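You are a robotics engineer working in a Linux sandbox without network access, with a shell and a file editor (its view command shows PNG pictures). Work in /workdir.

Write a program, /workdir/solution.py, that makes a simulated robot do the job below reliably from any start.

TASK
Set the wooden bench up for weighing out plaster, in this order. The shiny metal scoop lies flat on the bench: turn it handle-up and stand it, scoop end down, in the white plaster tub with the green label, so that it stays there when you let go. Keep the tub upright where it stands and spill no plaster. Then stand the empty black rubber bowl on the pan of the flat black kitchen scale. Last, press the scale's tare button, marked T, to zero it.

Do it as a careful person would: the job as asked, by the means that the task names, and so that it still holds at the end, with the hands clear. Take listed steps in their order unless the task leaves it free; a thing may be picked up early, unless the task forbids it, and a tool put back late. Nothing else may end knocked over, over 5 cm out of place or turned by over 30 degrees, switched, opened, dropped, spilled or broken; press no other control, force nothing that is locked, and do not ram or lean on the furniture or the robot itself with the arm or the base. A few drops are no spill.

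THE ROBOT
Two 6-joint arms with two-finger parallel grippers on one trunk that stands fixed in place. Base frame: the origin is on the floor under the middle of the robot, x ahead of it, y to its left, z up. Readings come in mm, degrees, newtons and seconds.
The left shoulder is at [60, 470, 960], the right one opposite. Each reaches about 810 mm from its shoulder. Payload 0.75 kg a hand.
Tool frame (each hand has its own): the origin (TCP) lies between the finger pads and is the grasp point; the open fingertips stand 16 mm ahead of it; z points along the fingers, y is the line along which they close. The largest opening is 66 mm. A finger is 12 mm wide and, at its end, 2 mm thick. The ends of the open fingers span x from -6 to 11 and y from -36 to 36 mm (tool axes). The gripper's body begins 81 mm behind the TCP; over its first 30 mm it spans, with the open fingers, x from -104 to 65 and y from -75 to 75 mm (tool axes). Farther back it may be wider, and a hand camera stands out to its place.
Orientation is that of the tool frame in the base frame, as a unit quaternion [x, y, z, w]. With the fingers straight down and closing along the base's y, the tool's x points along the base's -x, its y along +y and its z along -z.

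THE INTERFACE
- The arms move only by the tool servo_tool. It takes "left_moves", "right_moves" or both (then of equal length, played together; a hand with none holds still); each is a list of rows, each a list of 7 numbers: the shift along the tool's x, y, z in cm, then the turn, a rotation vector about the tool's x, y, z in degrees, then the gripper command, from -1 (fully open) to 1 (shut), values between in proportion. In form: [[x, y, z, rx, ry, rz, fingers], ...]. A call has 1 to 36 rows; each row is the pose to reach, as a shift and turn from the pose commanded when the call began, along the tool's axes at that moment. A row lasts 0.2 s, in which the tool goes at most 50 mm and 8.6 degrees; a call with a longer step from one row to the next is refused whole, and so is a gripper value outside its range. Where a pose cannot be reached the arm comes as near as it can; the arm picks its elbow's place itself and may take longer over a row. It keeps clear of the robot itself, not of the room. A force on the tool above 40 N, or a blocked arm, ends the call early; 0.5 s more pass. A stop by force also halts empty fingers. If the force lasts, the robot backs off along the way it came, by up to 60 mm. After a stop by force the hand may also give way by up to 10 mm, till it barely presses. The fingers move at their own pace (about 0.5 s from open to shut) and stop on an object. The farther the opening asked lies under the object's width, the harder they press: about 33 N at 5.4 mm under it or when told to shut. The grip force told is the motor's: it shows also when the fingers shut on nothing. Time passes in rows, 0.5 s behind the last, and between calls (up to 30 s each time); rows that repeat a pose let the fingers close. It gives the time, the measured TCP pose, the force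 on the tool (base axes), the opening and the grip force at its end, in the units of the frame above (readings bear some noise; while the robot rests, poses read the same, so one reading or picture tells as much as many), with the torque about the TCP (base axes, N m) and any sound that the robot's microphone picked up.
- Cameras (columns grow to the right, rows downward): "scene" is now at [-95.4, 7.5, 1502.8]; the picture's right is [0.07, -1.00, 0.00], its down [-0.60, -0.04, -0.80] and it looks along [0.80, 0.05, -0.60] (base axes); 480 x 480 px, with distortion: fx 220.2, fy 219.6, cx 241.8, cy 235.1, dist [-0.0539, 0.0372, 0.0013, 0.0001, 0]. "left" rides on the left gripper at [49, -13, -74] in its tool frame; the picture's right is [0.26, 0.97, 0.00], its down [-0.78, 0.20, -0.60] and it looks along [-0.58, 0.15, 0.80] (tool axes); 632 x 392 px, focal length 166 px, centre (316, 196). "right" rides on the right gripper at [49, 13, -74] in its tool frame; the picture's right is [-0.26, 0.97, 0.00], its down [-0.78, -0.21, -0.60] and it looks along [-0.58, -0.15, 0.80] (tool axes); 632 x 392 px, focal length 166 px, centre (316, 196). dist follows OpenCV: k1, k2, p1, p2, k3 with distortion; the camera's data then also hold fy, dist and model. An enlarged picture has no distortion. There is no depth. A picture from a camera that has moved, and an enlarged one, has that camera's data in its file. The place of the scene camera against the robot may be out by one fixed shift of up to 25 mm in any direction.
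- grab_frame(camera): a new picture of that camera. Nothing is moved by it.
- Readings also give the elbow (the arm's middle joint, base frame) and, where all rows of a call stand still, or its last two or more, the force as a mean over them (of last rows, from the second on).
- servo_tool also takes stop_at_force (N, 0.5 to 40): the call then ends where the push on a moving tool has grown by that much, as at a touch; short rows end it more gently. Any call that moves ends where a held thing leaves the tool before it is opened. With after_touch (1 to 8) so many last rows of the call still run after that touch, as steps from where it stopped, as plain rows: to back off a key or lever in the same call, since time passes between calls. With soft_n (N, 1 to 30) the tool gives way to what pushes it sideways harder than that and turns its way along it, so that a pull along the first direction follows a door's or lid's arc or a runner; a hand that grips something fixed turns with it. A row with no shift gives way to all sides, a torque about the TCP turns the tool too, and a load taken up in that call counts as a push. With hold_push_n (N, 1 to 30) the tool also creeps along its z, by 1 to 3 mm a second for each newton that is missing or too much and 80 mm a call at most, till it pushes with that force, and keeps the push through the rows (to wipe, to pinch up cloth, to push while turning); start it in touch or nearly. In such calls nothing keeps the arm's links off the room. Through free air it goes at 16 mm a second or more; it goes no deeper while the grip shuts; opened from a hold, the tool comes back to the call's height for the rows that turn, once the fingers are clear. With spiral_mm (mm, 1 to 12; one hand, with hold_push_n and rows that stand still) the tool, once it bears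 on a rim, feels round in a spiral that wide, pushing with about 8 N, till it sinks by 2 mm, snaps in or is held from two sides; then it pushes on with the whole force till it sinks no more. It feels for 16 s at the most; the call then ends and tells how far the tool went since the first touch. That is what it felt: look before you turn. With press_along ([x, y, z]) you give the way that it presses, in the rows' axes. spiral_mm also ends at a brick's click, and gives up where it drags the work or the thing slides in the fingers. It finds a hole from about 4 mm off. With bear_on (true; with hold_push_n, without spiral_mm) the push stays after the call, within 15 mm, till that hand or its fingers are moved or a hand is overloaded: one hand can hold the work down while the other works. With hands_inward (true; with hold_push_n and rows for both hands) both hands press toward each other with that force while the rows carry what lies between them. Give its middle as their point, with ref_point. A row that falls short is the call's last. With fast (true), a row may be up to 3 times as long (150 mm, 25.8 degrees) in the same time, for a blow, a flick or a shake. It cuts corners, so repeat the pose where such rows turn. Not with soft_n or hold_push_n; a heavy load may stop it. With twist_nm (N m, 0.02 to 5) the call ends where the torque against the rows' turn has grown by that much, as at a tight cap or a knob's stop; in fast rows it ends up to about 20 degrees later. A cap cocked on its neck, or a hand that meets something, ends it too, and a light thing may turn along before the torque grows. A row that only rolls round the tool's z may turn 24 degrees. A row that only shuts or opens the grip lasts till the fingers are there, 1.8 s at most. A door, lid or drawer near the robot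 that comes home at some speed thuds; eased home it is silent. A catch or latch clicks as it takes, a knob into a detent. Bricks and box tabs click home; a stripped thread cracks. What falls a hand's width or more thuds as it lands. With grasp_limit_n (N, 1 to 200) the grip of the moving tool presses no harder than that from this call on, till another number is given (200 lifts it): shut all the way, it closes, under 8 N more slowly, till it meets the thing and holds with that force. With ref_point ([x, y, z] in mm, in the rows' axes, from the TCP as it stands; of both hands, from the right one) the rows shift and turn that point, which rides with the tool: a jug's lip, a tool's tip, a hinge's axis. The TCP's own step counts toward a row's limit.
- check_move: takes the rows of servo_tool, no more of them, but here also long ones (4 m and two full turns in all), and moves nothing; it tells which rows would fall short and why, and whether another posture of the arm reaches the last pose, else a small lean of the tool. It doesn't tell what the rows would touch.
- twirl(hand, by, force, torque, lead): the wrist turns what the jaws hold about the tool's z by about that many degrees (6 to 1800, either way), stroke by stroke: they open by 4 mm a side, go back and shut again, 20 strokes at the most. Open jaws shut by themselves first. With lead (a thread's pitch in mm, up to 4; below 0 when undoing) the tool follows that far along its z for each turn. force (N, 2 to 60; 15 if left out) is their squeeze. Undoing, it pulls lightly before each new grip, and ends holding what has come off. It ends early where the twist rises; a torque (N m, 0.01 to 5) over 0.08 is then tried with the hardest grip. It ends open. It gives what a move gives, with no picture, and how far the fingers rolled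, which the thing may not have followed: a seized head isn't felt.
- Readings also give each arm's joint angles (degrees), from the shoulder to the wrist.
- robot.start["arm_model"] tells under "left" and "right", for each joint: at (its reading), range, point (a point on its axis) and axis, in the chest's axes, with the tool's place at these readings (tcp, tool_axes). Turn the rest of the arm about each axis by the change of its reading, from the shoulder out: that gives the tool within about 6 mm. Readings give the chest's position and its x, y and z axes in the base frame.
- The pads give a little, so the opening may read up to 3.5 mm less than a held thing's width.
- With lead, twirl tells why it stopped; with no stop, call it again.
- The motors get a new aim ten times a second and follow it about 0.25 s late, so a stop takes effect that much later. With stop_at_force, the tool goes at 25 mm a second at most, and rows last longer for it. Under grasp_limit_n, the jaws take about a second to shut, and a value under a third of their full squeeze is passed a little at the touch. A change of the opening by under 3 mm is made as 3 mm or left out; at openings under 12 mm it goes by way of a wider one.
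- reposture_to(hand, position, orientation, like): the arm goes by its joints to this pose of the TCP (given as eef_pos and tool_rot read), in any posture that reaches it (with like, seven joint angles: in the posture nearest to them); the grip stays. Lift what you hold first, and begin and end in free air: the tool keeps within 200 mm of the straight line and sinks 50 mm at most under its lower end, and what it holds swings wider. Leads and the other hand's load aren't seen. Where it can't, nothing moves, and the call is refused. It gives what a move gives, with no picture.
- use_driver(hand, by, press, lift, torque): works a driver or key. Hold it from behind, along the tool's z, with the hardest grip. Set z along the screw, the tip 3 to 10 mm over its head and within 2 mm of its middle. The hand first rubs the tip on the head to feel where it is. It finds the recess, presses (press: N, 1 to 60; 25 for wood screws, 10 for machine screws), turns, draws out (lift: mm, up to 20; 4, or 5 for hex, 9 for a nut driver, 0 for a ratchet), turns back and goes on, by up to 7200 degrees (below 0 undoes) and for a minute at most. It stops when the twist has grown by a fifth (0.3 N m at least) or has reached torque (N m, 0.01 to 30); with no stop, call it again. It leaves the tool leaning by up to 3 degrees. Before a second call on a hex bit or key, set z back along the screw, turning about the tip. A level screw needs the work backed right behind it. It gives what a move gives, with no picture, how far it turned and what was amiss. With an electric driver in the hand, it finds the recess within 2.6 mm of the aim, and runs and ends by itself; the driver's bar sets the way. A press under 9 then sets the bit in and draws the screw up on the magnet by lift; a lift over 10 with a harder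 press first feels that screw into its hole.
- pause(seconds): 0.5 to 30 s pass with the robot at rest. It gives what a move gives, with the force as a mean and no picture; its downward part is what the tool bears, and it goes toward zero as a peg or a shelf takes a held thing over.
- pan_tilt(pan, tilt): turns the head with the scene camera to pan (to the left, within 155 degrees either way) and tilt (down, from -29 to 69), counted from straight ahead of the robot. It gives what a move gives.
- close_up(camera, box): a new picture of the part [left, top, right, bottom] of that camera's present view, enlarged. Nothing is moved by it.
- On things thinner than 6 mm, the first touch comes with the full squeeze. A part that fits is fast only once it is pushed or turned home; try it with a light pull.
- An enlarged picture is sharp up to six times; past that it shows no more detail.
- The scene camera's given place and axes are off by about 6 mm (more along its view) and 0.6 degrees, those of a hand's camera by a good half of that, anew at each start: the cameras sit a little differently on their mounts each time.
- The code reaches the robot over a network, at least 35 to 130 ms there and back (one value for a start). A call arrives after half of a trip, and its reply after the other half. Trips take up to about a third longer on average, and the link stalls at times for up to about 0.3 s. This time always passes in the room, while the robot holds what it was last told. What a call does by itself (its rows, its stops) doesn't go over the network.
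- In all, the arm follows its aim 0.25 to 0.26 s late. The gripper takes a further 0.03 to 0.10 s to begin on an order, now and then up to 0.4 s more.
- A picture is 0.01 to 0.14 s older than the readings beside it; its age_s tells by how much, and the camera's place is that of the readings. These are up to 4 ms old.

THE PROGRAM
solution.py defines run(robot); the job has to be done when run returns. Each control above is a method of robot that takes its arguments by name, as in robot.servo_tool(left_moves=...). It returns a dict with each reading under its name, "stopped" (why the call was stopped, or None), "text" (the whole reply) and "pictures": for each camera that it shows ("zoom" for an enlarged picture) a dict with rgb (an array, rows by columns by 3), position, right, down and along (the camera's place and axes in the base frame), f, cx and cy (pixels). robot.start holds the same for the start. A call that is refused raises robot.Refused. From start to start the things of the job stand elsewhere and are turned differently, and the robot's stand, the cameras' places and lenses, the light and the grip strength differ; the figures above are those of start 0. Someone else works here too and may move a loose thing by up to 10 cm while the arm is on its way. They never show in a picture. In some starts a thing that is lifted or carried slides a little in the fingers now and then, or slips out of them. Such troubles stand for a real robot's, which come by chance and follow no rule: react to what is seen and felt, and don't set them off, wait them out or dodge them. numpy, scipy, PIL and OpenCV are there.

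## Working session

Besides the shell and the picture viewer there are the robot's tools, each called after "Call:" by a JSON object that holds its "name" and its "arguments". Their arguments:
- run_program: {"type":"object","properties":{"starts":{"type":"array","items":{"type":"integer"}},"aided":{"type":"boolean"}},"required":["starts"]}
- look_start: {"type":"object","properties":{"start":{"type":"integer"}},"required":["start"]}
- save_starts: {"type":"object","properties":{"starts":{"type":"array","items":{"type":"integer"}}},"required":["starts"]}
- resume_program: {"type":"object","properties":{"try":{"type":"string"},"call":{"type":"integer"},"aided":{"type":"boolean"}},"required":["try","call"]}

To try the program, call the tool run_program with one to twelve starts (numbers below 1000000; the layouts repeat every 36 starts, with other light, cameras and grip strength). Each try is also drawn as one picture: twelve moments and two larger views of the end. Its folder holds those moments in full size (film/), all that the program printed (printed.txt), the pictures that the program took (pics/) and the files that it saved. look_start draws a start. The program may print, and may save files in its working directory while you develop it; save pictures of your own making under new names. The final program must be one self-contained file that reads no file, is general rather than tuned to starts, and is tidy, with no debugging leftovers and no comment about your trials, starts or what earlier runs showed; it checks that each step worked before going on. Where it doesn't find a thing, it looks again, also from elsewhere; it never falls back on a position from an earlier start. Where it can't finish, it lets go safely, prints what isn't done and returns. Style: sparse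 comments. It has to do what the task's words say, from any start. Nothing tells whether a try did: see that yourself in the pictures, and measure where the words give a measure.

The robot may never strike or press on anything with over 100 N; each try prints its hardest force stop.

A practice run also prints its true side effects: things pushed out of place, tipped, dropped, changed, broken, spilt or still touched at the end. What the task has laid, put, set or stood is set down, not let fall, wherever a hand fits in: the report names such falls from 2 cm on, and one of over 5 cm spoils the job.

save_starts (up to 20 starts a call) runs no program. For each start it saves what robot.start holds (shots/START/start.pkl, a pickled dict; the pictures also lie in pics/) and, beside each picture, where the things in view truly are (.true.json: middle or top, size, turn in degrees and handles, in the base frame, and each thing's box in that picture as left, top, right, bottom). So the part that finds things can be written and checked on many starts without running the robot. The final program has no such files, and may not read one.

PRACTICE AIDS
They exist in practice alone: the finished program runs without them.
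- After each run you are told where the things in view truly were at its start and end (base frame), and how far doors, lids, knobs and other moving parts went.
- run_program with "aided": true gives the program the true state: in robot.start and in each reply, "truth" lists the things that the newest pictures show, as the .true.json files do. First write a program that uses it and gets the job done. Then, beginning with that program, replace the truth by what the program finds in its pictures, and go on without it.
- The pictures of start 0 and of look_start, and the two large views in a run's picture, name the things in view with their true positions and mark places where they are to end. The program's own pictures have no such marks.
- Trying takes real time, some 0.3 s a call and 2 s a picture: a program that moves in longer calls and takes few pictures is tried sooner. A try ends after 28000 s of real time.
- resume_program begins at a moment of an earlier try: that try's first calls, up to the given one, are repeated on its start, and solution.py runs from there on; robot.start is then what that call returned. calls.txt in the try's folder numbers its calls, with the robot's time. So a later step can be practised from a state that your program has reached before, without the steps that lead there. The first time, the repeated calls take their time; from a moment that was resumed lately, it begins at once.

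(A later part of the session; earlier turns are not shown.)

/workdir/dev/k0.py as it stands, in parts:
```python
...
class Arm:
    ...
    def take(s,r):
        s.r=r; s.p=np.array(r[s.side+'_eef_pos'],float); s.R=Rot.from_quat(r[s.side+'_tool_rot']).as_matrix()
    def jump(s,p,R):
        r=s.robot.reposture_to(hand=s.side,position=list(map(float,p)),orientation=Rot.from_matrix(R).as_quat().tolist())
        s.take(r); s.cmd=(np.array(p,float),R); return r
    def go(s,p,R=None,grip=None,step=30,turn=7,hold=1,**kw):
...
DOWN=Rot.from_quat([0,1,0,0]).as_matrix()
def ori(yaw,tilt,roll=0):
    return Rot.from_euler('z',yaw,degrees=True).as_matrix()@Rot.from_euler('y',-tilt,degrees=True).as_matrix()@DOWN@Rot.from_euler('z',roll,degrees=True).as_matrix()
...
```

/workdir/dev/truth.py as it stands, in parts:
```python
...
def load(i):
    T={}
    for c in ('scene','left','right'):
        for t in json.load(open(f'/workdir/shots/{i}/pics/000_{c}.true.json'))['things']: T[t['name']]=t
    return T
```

View /workdir/m.png

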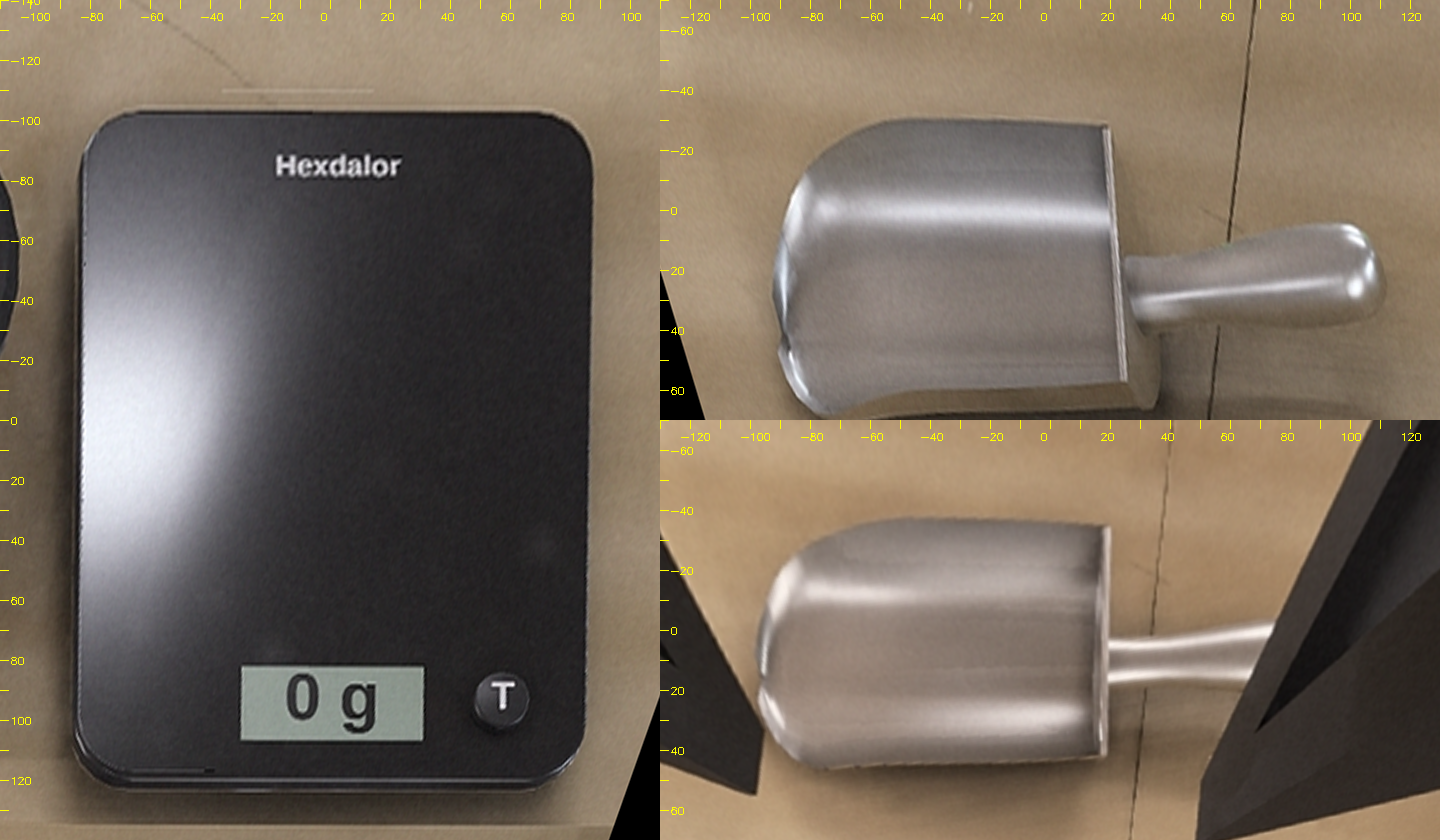

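```bash
cd /workdir/dev; cat > kin.py <<'E'
UP = np.array([0.0, 0.0, 1.0])
def rz(a):
    c, s, o = np.cos(a), np.sin(a), np.zeros_like(a, float)
    return np.stack([c, -s, o, s, c, o, o, o, o + 1], -1).reshape(np.shape(a) + (3, 3))
def ry(a):
    c, s, o = np.cos(a), np.sin(a), np.zeros_like(a, float)
    return np.stack([c, o, s, o, o + 1, o, -s, o, c], -1).reshape(np.shape(a) + (3, 3))
L1,L2,L3=305.9,300.0,200.0
def ik(S,p,R):
    w=p-L3*R[...,2]-S; D=np.linalg.norm(w,axis=-1); yaw=np.arctan2(w[...,1],w[...,0]); el=np.arcsin(w[...,2]/D)
    d=np.minimum(D,L1+L2-1e-6)
    a1=np.arccos((L1**2+d*d-L2**2)/(2*L1*d)); a2=np.arccos((L2**2+d*d-L1**2)/(2*L2*d))
    M=np.swapaxes(rz(yaw)@ry(np.pi/2-el+a2),-1,-2)@R
    return np.stack([yaw,np.pi/2-el-a1,a1+a2,np.arctan2(M[...,1,2],M[...,0,2]),np.arccos(np.clip(M[...,2,2],-1,1)),np.arctan2(M[...,2,1],-M[...,2,0])],-1)
def fk(S,q):
    A=rz(q[...,0])@ry(q[...,1]); B=A@ry(q[...,2]); R=B@rz(q[...,3])@ry(q[...,4])@rz(q[...,5])
    return S+L1*A[...,2]+L2*B[...,2]+L3*R[...,2],R
E
cat > e2.py <<'E'
def run(robot):
    rng=np.random.default_rng(1)
    log=[]
    for side,sg in (('left',1),('right',-1)):
        A=Arm(robot,side); A.jump([250,640*sg,1160],DOWN)
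    for side,sg in (('left',1),('right',-1)):
        A=Arm(robot,side)
        A.jump([480,400*sg,1120],ori(-10*sg,35))
        n=0
        while n<45:
            q0=ik(A.S,*A.cmd)
            k=rng.choice([0.02,0.06,0.3])
            q=q0+rng.normal(0,k,6)*[0.6,1,1,1.5,1,2]
            p,R=fk(A.S,q); qs=q0+np.linspace(0,1,12)[:,None]*(q-q0); ps,Rs=fk(A.S,qs)
            if not(np.all(ps[:,2]>1090) and np.all(ps[:,2]<1250) and np.all(ps[:,0]<660) and p[0]>400 and 0.3<q[2] and 0.3<q[4]<1.9 and abs(q[3])<1.6 and abs(q[5])<2.7 and R[2,2]<0.1 and 100<p[1]*sg<600): continue
            n+=1
            m=int(max(2,np.ceil(np.linalg.norm(p-A.cmd[0])/25),np.ceil(np.degrees(np.abs(q-q0).sum())/7)))
            qs=q0+np.linspace(0,1,m+1)[1:,None]*(q-q0); ps,Rs=fk(A.S,qs); p0,R0=A.cmd
            rows=[[*(R0.T@(a-p0)/10),*Rot.from_matrix(R0.T@b).as_rotvec(degrees=True),-1] for a,b in zip(ps,Rs)]
            r=robot.servo_tool(**{side+'_moves':np.array(rows+rows[-1:]).tolist()}); A.take(r); A.cmd=(p,R)
            qm=ik(A.S,A.p,A.R)
            log.append((side,q0,q,qm,r[side+'_joint angles'],r[side+'_force'],A.p-p,r['stopped']))
            if r['stopped']: print(r['text']); A.jump(p,R)
        A.jump([250,640*sg,1160],DOWN)
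    pickle.dump(log,open('log.pkl','wb'))
    # touch test on the bare bench
    A=Arm(robot,'left'); A.jump([500,520,980],ori(0,10))
    A.go([500,520,930])
    r=A.go([500,520,860],stop_at_force=5,step=5,hold=0); print(r['text'])
    r=robot.servo_tool(left_moves=[[0,0,0,0,0,0,-1]]*3); print(r['text'])
    A.take(r); A.cmd=(A.p.copy(),A.R.copy())
    A.go([500,520,1000]); A.go([500,520,930])
E
cat k0.py kin.py e2.py > ../solution.py
```

```text
(no output)
```

Call:
{"name": "run_program", "arguments": {"starts": [0,1], "aided": true}}

```text
start 0: the program ran to its end; ended at 169 s after 102 calls; force stops 0; side effects: none; picture: runs/005_start0/film.png
truly, at the start (base frame, mm): flour scoop middle [579.0, 360.0, 901.0], turned -84.0 degrees; plaster tub middle [688.0, 108.0, 930.0], turned 95.0 degrees; rubber bowl middle [569.0, -101.0, 910.0], turned 83.0 degrees; kitchen scale pan top [578.0, -280.0, 898.0], turned -90.0 degrees; kitchen scale tare button middle [474.0, -335.0, 899.0], slid to -0.0 (shut 0.0, open 2.0); kitchen scale middle [560.0, -280.0, 889.0], turned -90.0 degrees
truly, at the end (base frame, mm): flour scoop middle [579.0, 360.0, 901.0], turned -84.0 degrees; plaster tub middle [688.0, 108.0, 930.0], turned 95.0 degrees; rubber bowl middle [569.0, -101.0, 910.0], turned 83.0 degrees; kitchen scale pan top [578.0, -280.0, 898.0], turned -90.0 degrees; kitchen scale tare button middle [474.0, -335.0, 899.0], slid to -0.0 (shut 0.0, open 2.0); hinged door middle [884.0, 480.0, 897.0], turned -88.0 degrees
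truly, parts that move: kitchen scale tare button slides from 0 (shut) to 2 (open) mm: -0 at the start, -0 to -0 on the way, -0 at the end; cordless driver chuck turns from 0 (shut) to 360 (open) degrees: -0 at the start, -0 to -0 on the way, -0 at the end; cordless driver trigger slides from 0 (shut) to 8 (open) mm: -0 at the start, -0 to -0 on the way, -0 at the end; cordless driver direction switch turns from 0 (shut) to 90 (open) degrees: 0 at the start, 0 to 0 on the way, 0 at the end
0. 520. 930.] err [ 0.   0.9 -1. ] rot [-0.   0.4  0.1] F [2.3, 0.5, 5.5] q [-7.1, 14.1, 0.0, 97.5, 1.4, 58.9, -7.7] w 66.0 None
left go [500. 520. 860.] err [-0.6  0.7 37.4] rot [-0.   0.2  0.2] F [-1.9, -0.3, -2.3] q [-7.1, 16.4, 0.0, 100.6, 1.4, 53.4, -7.6] w 66.0 stopped in row 9 (left hand): the force on the tool changed by as much as was asked; the commanded pose now lies on the row's line, as far along as the tool got
clock: 164.9
left_eef_pos: [499.4, 520.7, 897.4]
left_tool_rot: [-0.002, 0.996, 0.0, 0.085]
left_force: [-1.9, -0.3, -2.3]
left_torque: [0.14, -0.45, 0.0]
left_width: 66.0
left_grasp_force: 0.0
left_joint angles: [-7.1, 16.4, 0.0, 100.6, 1.4, 53.4, -7.6]
left_elbow: [201.1, 486.9, 1230.8]
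right_eef_pos: [254.2, -643.0, 1153.9]
right_tool_rot: [-0.002, 1.0, 0.008, -0.007]
right_force: [1.1, -0.2, 1.6]
right_torque: [0.05, 0.05, 0.04]
right_width: 66.0
right_grasp_force: 0.1
right_joint angles: [-41.8, -15.4, 0.0, 88.2, 0.1, 108.4, -42.1]
right_elbow: [43.1, -454.9, 1265.1]
left joints allow a turn about the tool's z of: [160.0, -180.0]
chest position: [-0.1, 0.0, 960.1]
chest axes: [[1.0, 0.0, 0.0], [0.0, 1.0, 0.0001], [0.0, -0.0001, 1.0]]
head pan, tilt: [3.8, 36.7]
stopped in row 9 (left hand): the force on the tool changed by as much as was asked; the commanded pose now lies on the row's line, as far along as the tool got
clock: 166.1
left_eef_pos: [496.6, 519.9, 897.4]
left_tool_rot: [-0.001, 0.997, 0.0, 0.076]
left_force: [-8.7, -1.2, -2.6]
left_mean force: [-6.63, -0.23, -2.85]
left_torque: [0.0, -0.47, 0.0]
left_width: 66.0
left_grasp_force: 0.0
left_joint angles: [-7.0, 16.4, 0.0, 100.5, 1.3, 54.4, -7.7]
left_elbow: [201.1, 486.9, 1230.8]
right_eef_pos: [254.3, -642.9, 1153.9]
right_tool_rot: [-0.003, 1.0, 0.008, -0.007]
right_force: [-0.2, -1.2, 1.6]
right_mean force: [-0.13, -1.56, 1.76]
right_torque: [0.07, 0.04, 0.03]
right_width: 66.0
right_grasp_force: 0.0
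right_joint angles: [-41.8, -15.4, 0.0, 88.3, 0.1, 108.4, -42.1]
right_elbow: [43.1, -454.9, 1265.1]
left joints allow a turn about the tool's z of: [160.0, -180.0]
chest position: [-0.1, 0.1, 960.1]
chest axes: [[1.0, 0.0, 0.0], [0.0, 1.0, 0.0], [0.0, 0.0, 1.0]]
head pan, tilt: [3.8, 36.7]
left go [ 500.  520. 1000.] err [ -0.7   1.5 -14.6] rot [-0.3  1.6 -0.1] F [0.1, -0.2, -8.9] q [-7.3, 12.5, 0.0, 88.3, 1.3, 72.2, -7.7] w 66.0 None
left go [500. 520. 930.] err [1.3 2.1 9.6] rot [-0.  -0.9  0.1] F [2.9, 0.7, 6.0] q [-7.2, 13.7, 0.0, 95.9, 1.3, 61.0, -7.6] w 66.0 None

start 1: the program ran to its end; ended at 174 s after 102 calls; force stops 0; side effects: none; picture: runs/005_start1/film.png
truly, at the start (base frame, mm): flour scoop middle [529.0, 300.0, 901.0], turned -146.0 degrees; plaster tub middle [612.0, 102.0, 930.0], turned 119.0 degrees; rubber bowl middle [612.0, -90.0, 910.0], turned -50.0 degrees; kitchen scale pan top [578.0, -280.0, 898.0], turned -90.0 degrees; kitchen scale middle [560.0, -280.0, 889.0], turned -90.0 degrees
truly, at the end (base frame, mm): flour scoop middle [529.0, 300.0, 901.0], turned -146.0 degrees; plaster tub middle [612.0, 102.0, 930.0], turned 119.0 degrees; rubber bowl middle [612.0, -90.0, 910.0], turned -50.0 degrees; kitchen scale pan top [578.0, -280.0, 898.0], turned -90.0 degrees; hinged door middle [884.0, 480.0, 897.0], turned -88.0 degrees
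truly, parts that move: cordless driver chuck turns from 0 (shut) to 360 (open) degrees: -0 at the start, -0 to -0 on the way, -0 at the end; cordless driver trigger slides from 0 (shut) to 8 (open) mm: -0 at the start, -0 to -0 on the way, -0 at the end; cordless driver direction switch turns from 0 (shut) to 90 (open) degrees: 0 at the start, 0 to 0 on the way, 0 at the end
30.] err [ 0.   0.  -1.2] rot [ 0.1  0.6 -0.1] F [2.1, 0.5, 7.0] q [-7.0, 14.2, 0.0, 97.4, 1.2, 59.1, -7.6] w 66.1 None
left go [500. 520. 860.] err [ 0.  0. 39.] rot [ 0.2  0.4 -0.2] F [2.2, 0.7, 0.2] q [-6.9, 16.4, 0.0, 100.4, 1.2, 53.7, -7.9] w 65.8 stopped in row 9 (left hand): the force on the tool changed by as much as was asked; the commanded pose now lies on the row's line, as far along as the tool got
clock: 169.8
left_eef_pos: [500.0, 520.0, 899.0]
left_tool_rot: [0.002, 0.996, 0.002, 0.084]
left_force: [2.2, 0.7, 0.2]
left_torque: [-0.01, -0.26, -0.13]
left_width: 65.8
left_grasp_force: 0.1
left_joint angles: [-6.9, 16.4, 0.0, 100.4, 1.2, 53.7, -7.9]
left_elbow: [201.1, 487.0, 1231.0]
right_eef_pos: [254.0, -642.7, 1153.5]
right_tool_rot: [-0.002, 1.0, 0.009, -0.009]
right_force: [0.7, -3.3, 2.7]
right_torque: [0.05, 0.01, 0.02]
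right_width: 66.1
right_grasp_force: 0.1
right_joint angles: [-41.7, -15.3, 0.0, 88.2, 0.0, 108.6, -41.9]
right_elbow: [44.1, -456.0, 1264.9]
left joints allow a turn about the tool's z of: [160.0, -180.0]
chest position: [-0.2, -0.1, 960.0]
chest axes: [[1.0, 0.0, 0.0001], [0.0, 1.0, 0.0001], [-0.0001, -0.0001, 1.0]]
head pan, tilt: [3.1, 37.9]
stopped in row 9 (left hand): the force on the tool changed by as much as was asked; the commanded pose now lies on the row's line, as far along as the tool got
clock: 171.0
left_eef_pos: [497.8, 519.5, 898.7]
left_tool_rot: [-0.002, 0.997, 0.0, 0.077]
left_force: [-3.2, -1.0, -1.8]
left_mean force: [-1.85, 0.07, -1.02]
left_torque: [0.03, -0.34, -0.01]
left_width: 66.1
left_grasp_force: 0.0
left_joint angles: [-6.9, 16.4, 0.0, 100.3, 1.3, 54.5, -7.4]
left_elbow: [201.1, 487.0, 1231.0]
right_eef_pos: [254.1, -642.7, 1153.4]
right_tool_rot: [-0.002, 1.0, 0.009, -0.009]
right_force: [-1.5, -2.2, 1.5]
right_mean force: [-0.03, -1.58, 1.79]
right_torque: [0.04, 0.04, 0.04]
right_width: 66.1
right_grasp_force: 0.1
right_joint angles: [-41.7, -15.3, 0.0, 88.2, 0.0, 108.6, -41.9]
right_elbow: [44.1, -456.0, 1264.9]
left joints allow a turn about the tool's z of: [160.0, -180.0]
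chest position: [-0.1, -0.0, 960.0]
chest axes: [[1.0, 0.0, 0.0], [0.0, 1.0, 0.0], [0.0, 0.0, 1.0]]
head pan, tilt: [3.1, 37.9]
left go [ 500.  520. 1000.] err [ -1.6  -0.1 -13. ] rot [-0.2  1.7 -0.2] F [0.4, -0.3, -7.7] q [-7.0, 12.3, 0.0, 88.4, 1.2, 72.4, -7.4] w 66.1 None
left go [500. 520. 930.] err [-0.3  0.2  7.9] rot [ 0.  -0.8  0. ] F [1.7, 1.3, 5.3] q [-7.0, 13.5, 0.0, 96.6, 1.2, 60.5, -7.4] w 66.1 None
```

```bash
cd /workdir/dev; cat > an1.py <<'E'
import pickle,numpy as np
np.set_printoptions(precision=2,suppress=True,linewidth=200)
for run in ('005_start0','005_start1'):
    log=pickle.load(open(f'../runs/{run}/log.pkl','rb'))
    for side in ('left','right'):
        L=[l for l in log if l[0]==side]
        q0=np.degrees([l[1] for l in L]); q=np.degrees([l[2] for l in L]); qm=np.degrees([l[3] for l in L])
        e=qm-q; d=q-q0
        print(run,side,'maxF',max(np.linalg.norm(l[5]) for l in L))
        for j in range(6):
            a=e[d[:,j]>3,j]; b=e[d[:,j]<-3,j]
            print(' j',j,'pos %.2f sd %.2f n%d'%(a.mean(),a.std(),len(a)),' neg %.2f sd %.2f n%d'%(b.mean(),b.std(),len(b)))
        if run=='005_start0' and side=='left':
            for k in range(45): print(d[k],e[k],L[k][6],q[k,1:3])
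E
python3 an1.py
```

```text
005_start0 left maxF 24.572545655670275
 j 0 pos -0.17 sd 0.09 n3  neg 0.15 sd 0.11 n4
 j 1 pos 0.21 sd 0.13 n4  neg 1.94 sd 0.29 n4
 j 2 pos -0.10 sd 0.14 n5  neg 0.95 sd 0.30 n9
 j 3 pos -0.07 sd 0.26 n14  neg 0.35 sd 0.20 n10
 j 4 pos -0.07 sd 0.28 n7  neg 0.38 sd 0.13 n6
 j 5 pos -0.22 sd 0.22 n13  neg 0.13 sd 0.33 n13
[ 1.69  1.14 -4.48  4.67  1.53 -3.69] [-0.07 -0.25  1.4  -0.13 -0.38  0.31] [-2.92 -0.55 -7.5 ] [ 3.34 79.87]
[ 1.2   1.25  1.01  0.15  1.88 -5.06] [-0.27  0.13  0.27  0.15  0.13  0.06] [-0.84 -1.45 -3.14] [ 4.59 80.88]
[-0.99  2.06  0.14 -1.51 -2.69 -1.77] [-0.11  0.38 -0.01  0.45  0.49  0.04] [-0.34  0.62 -3.73] [ 6.65 81.02]
[-0.29  0.24  0.25  3.64 -1.27 -0.87] [ 0.05  0.22  0.11  0.09  0.19 -0.07] [-0.21  0.72 -2.87] [ 6.89 81.27]
[-2.53 -2.35 -0.25 -4.87 -0.34  0.66] [ 0.21  1.79  0.32  0.09  0.56 -0.08] [  2.85   1.41 -17.41] [ 4.54 81.02]
[ 0.07 -1.74  2.04  4.6   1.1  -5.63] [ 0.05  2.   -0.2  -0.41 -0.15  0.67] [  6.21  -1.97 -13.58] [ 2.8  83.06]
[-1.03  3.02 -3.68  4.72 -0.07 -8.59] [ 0.18 -0.01  1.07 -0.38  0.06  0.21] [-2.73  0.83 -7.99] [ 5.83 79.38]
[ -3.24   0.93   4.69 -25.32 -19.03   6.86] [ 0.03  0.01  0.04  0.42  0.44 -0.52] [-0.82  1.08 -1.81] [ 6.76 84.06]
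[ 0.49  2.61 -5.67  1.31  4.21 -2.05] [-0.03 -0.04  1.14 -0.46 -0.33  0.74] [-2.02 -0.71 -7.51] [ 9.37 78.4 ]
[-0.56  0.86  0.29  1.54 -0.4  -3.4 ] [ 0.05  0.23  0.58 -0.13  0.16  0.45] [-0.93  0.27 -6.81] [10.23 78.69]
[-0.92  2.67  0.67 -8.41 -4.11  6.08] [ 0.05  0.29 -0.02  0.62  0.22 -0.39] [ 0.79  1.41 -3.47] [12.89 79.35]
[  7.01 -11.    -0.02  11.49   8.05  30.12] [-0.16  2.04  0.32  0.23 -0.04 -0.44] [  7.16  -1.77 -19.07] [ 1.89 79.33]
[ -0.2   -0.89   3.63 -11.61  -0.48   0.23] [ 0.05  1.82  0.09  0.25  0.21 -0.16] [  6.04  -0.1  -15.93] [ 1.   82.96]
[-2.94  1.14 -2.24  4.45 -0.43  4.6 ] [ 0.27  0.7   0.37 -0.29  0.27  0.14] [ 1.87  0.99 -9.13] [ 2.14 80.72]
[ 0.26 -1.   -1.74  3.01 -0.13 -1.58] [-0.02  1.66  0.6  -0.32  0.26  0.19] [  5.07  -2.12 -18.78] [ 1.14 78.99]
[ 0.3  -0.66  2.93  0.17  0.05 -4.91] [-0.1   1.75  0.12  0.09  0.   -0.  ] [  6.14  -1.78 -14.99] [ 0.48 81.92]
[-2.13  2.29  5.24 -7.86 -8.48  4.24] [ 0.05  0.12 -0.22  0.57  0.62 -0.26] [-0.2   1.1  -1.31] [ 2.77 87.16]
[ 5.26 -3.44 -4.3   3.04 -2.89 -3.48] [-0.28  1.95  0.81  0.13 -0.    0.13] [  7.14  -3.08 -22.9 ] [-0.67 82.86]
[-1.96  0.02 -3.86 -5.64  5.01 -0.37] [-0.09  1.92  1.02  0.39 -0.55  0.11] [  9.31  -0.99 -22.83] [-0.65 78.99]
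[-1.19 -4.03  2.19  6.79  1.69  1.11] [-0.14  1.48  0.27  0.2  -0.29 -0.51] [  7.29  -1.89 -13.03] [-4.68 81.19]
[ 0.12 -0.53  1.41  1.65 -3.11  0.1 ] [-0.33  1.33  0.42  0.72  0.3  -0.6 ] [  5.36  -2.32 -15.1 ] [-5.21 82.59]
[ 2.29  0.58  1.89 -5.49  6.29 13.89] [ 0.04  0.65  0.23 -0.04 -0.11  0.07] [ 2.87 -0.13 -6.47] [-4.63 84.48]
[-0.73  0.43 -0.77 -0.04 -1.45  4.28] [-0.14  0.22  0.68  0.32  0.45 -0.31] [-0.7  -0.61 -8.64] [-4.2  83.71]
[-0.61  1.72 -2.23 -1.23 -1.94 -0.92] [ 0.11 -0.03  0.85  0.45  0.71  0.11] [-1.63  1.5  -9.08] [-2.48 81.48]
[-2.41 -1.51 -0.71 -1.72  0.19 -2.02] [0.14 1.52 0.79 0.13 0.13 0.49] [  7.07  -0.25 -18.74] [-3.98 80.77]
[-0.73  1.12 -1.17 -0.31  0.84 -5.13] [ 0.09  0.45  1.09  0.4  -0.29  0.21] [  2.78   1.22 -11.98] [-2.87 79.6 ]
[ -0.57  15.45 -15.72 -16.14   5.73 -84.48] [ 0.06  0.33  0.34  0.48  0.3  -0.28] [ 1.4   0.74 -7.05] [12.58 63.88]
[ 0.54  0.15  0.3  -1.35  0.77  4.09] [-0.04  0.19  0.15  0.03 -0.36 -0.23] [ 1.6  -0.15 -2.05] [12.74 64.18]
[ 2.97  0.    1.11  4.91 -1.03  9.88] [-0.29  0.2   0.05  0.18  0.07 -0.55] [-0.07 -2.41 -2.6 ] [12.74 65.29]
[-0.56 -0.42 -0.13 -2.41 -0.04 -3.82] [ 0.19  0.62  0.3   0.62  0.23 -0.14] [ 3.3   2.11 -9.38] [12.32 65.16]
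[ 0.96 -0.09 -0.74 -1.56 -0.44 -0.51] [-0.31  0.71  0.79  0.7   0.35 -0.33] [  1.9   -2.31 -14.49] [12.22 64.42]
[ 1.74  1.43  3.   -1.74  2.85 -7.3 ] [-0.42  0.29 -0.25  0.92 -0.13 -0.61] [ 1.06 -1.9  -2.04] [13.66 67.43]
[ 1.18 -1.69  2.32  5.19 -2.53 -0.35] [-0.45  1.93 -0.44  0.37  0.24 -0.51] [  6.75  -4.48 -14.99] [11.97 69.75]
[ 12.27  12.21 -20.96  11.8   12.81  73.01] [-0.07  0.27  0.76 -0.09  0.26 -0.1 ] [-0.03 -1.08 -8.84] [24.18 48.79]
[-3.46 -1.84  4.58 -6.99 -4.12  3.56] [ 0.04  2.07 -0.18  0.29  0.38 -0.16] [  7.9    1.05 -19.96] [22.34 53.37]
[-0.46  0.62  0.13  2.61 -0.    2.27] [ 0.13  1.45  0.23 -0.2   0.17  0.1 ] [  5.21   0.72 -15.89] [22.96 53.51]
[ -9.31  -3.18  -1.66  29.37   9.96 -25.84] [ 0.24  2.29  0.75 -0.45 -0.02  0.48] [  8.03  -0.35 -26.45] [19.78 51.84]
[ 0.53 -0.13 -0.3  -0.33 -1.94  0.43] [-0.29  2.15  0.98  0.31  0.22 -0.22] [  6.71  -2.59 -27.62] [19.65 51.55]
[-1.1   0.64  1.08  0.65  1.35 -2.3 ] [ 0.01  1.49  0.12  0.11 -0.19  0.14] [  6.03  -0.39 -14.18] [20.3  52.63]
[-4.7   2.64 -4.11 -1.68 -4.05  7.24] [ 0.28  0.22  0.8  -0.17  0.34  0.12] [-0.04  2.23 -8.95] [22.93 48.52]
[-1.49  3.11  0.42 -0.72  0.2  -1.39] [0.13 0.26 0.19 0.29 0.21 0.06] [ 0.73  2.1  -4.5 ] [26.04 48.93]
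[ 1.27  1.07 -1.2   5.19 -2.1   1.97] [-0.24  0.3   0.48 -0.06  0.51 -0.24] [-1.24 -2.27 -7.92] [27.11 47.73]
[ 1.02 -0.58  2.    0.3  -0.22 -1.54] [-0.21  0.9  -0.1   0.02  0.34  0.2 ] [ 1.91 -2.48 -8.95] [26.53 49.73]
[ 1.21  0.17 -3.79 -5.82 -1.91 -4.65] [-0.16  0.77  1.23  0.43  0.37  0.24] [  1.04  -0.56 -18.14] [26.7  45.94]
[ 2.84  2.99  1.23 -2.21  0.19  6.08] [-0.07 -0.19  0.91 -0.09 -0.32 -0.16] [-1.17 -0.72 -4.15] [29.68 47.17]
005_start0 right maxF 23.526368185506236
 j 0 pos -0.07 sd 0.14 n7  neg -0.01 sd 0.23 n4
 j 1 pos 0.07 sd 0.21 n6  neg 2.07 sd 0.26 n6
 j 2 pos 0.02 sd 0.58 n10  neg 0.99 sd 0.52 n10
 j 3 pos -0.30 sd 0.34 n11  neg 0.15 sd 0.41 n12
 j 4 pos -0.04 sd 0.31 n8  neg 0.47 sd 0.22 n4
 j 5 pos -0.29 sd 0.43 n11  neg 0.17 sd 0.39 n13
005_start1 left maxF 22.493776917183116
 j 0 pos 0.00 sd 0.23 n3  neg 0.20 sd 0.15 n4
 j 1 pos 0.28 sd 0.11 n4  neg 1.85 sd 0.36 n4
 j 2 pos 0.03 sd 0.10 n5  neg 0.81 sd 0.26 n9
 j 3 pos -0.09 sd 0.25 n14  neg 0.41 sd 0.21 n10
 j 4 pos 0.14 sd 0.27 n7  neg 0.43 sd 0.09 n6
 j 5 pos -0.26 sd 0.29 n13  neg 0.24 sd 0.29 n13
005_start1 right maxF 28.69773510226896
 j 0 pos -0.20 sd 0.12 n7  neg 0.19 sd 0.05 n4
 j 1 pos 0.11 sd 0.13 n6  neg 2.21 sd 0.47 n6
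 j 2 pos 0.14 sd 0.29 n10  neg 0.87 sd 0.32 n10
 j 3 pos -0.39 sd 0.23 n11  neg 0.01 sd 0.28 n12
 j 4 pos -0.16 sd 0.29 n8  neg 0.34 sd 0.36 n4
 j 5 pos -0.10 sd 0.24 n11  neg 0.13 sd 0.22 n13
```

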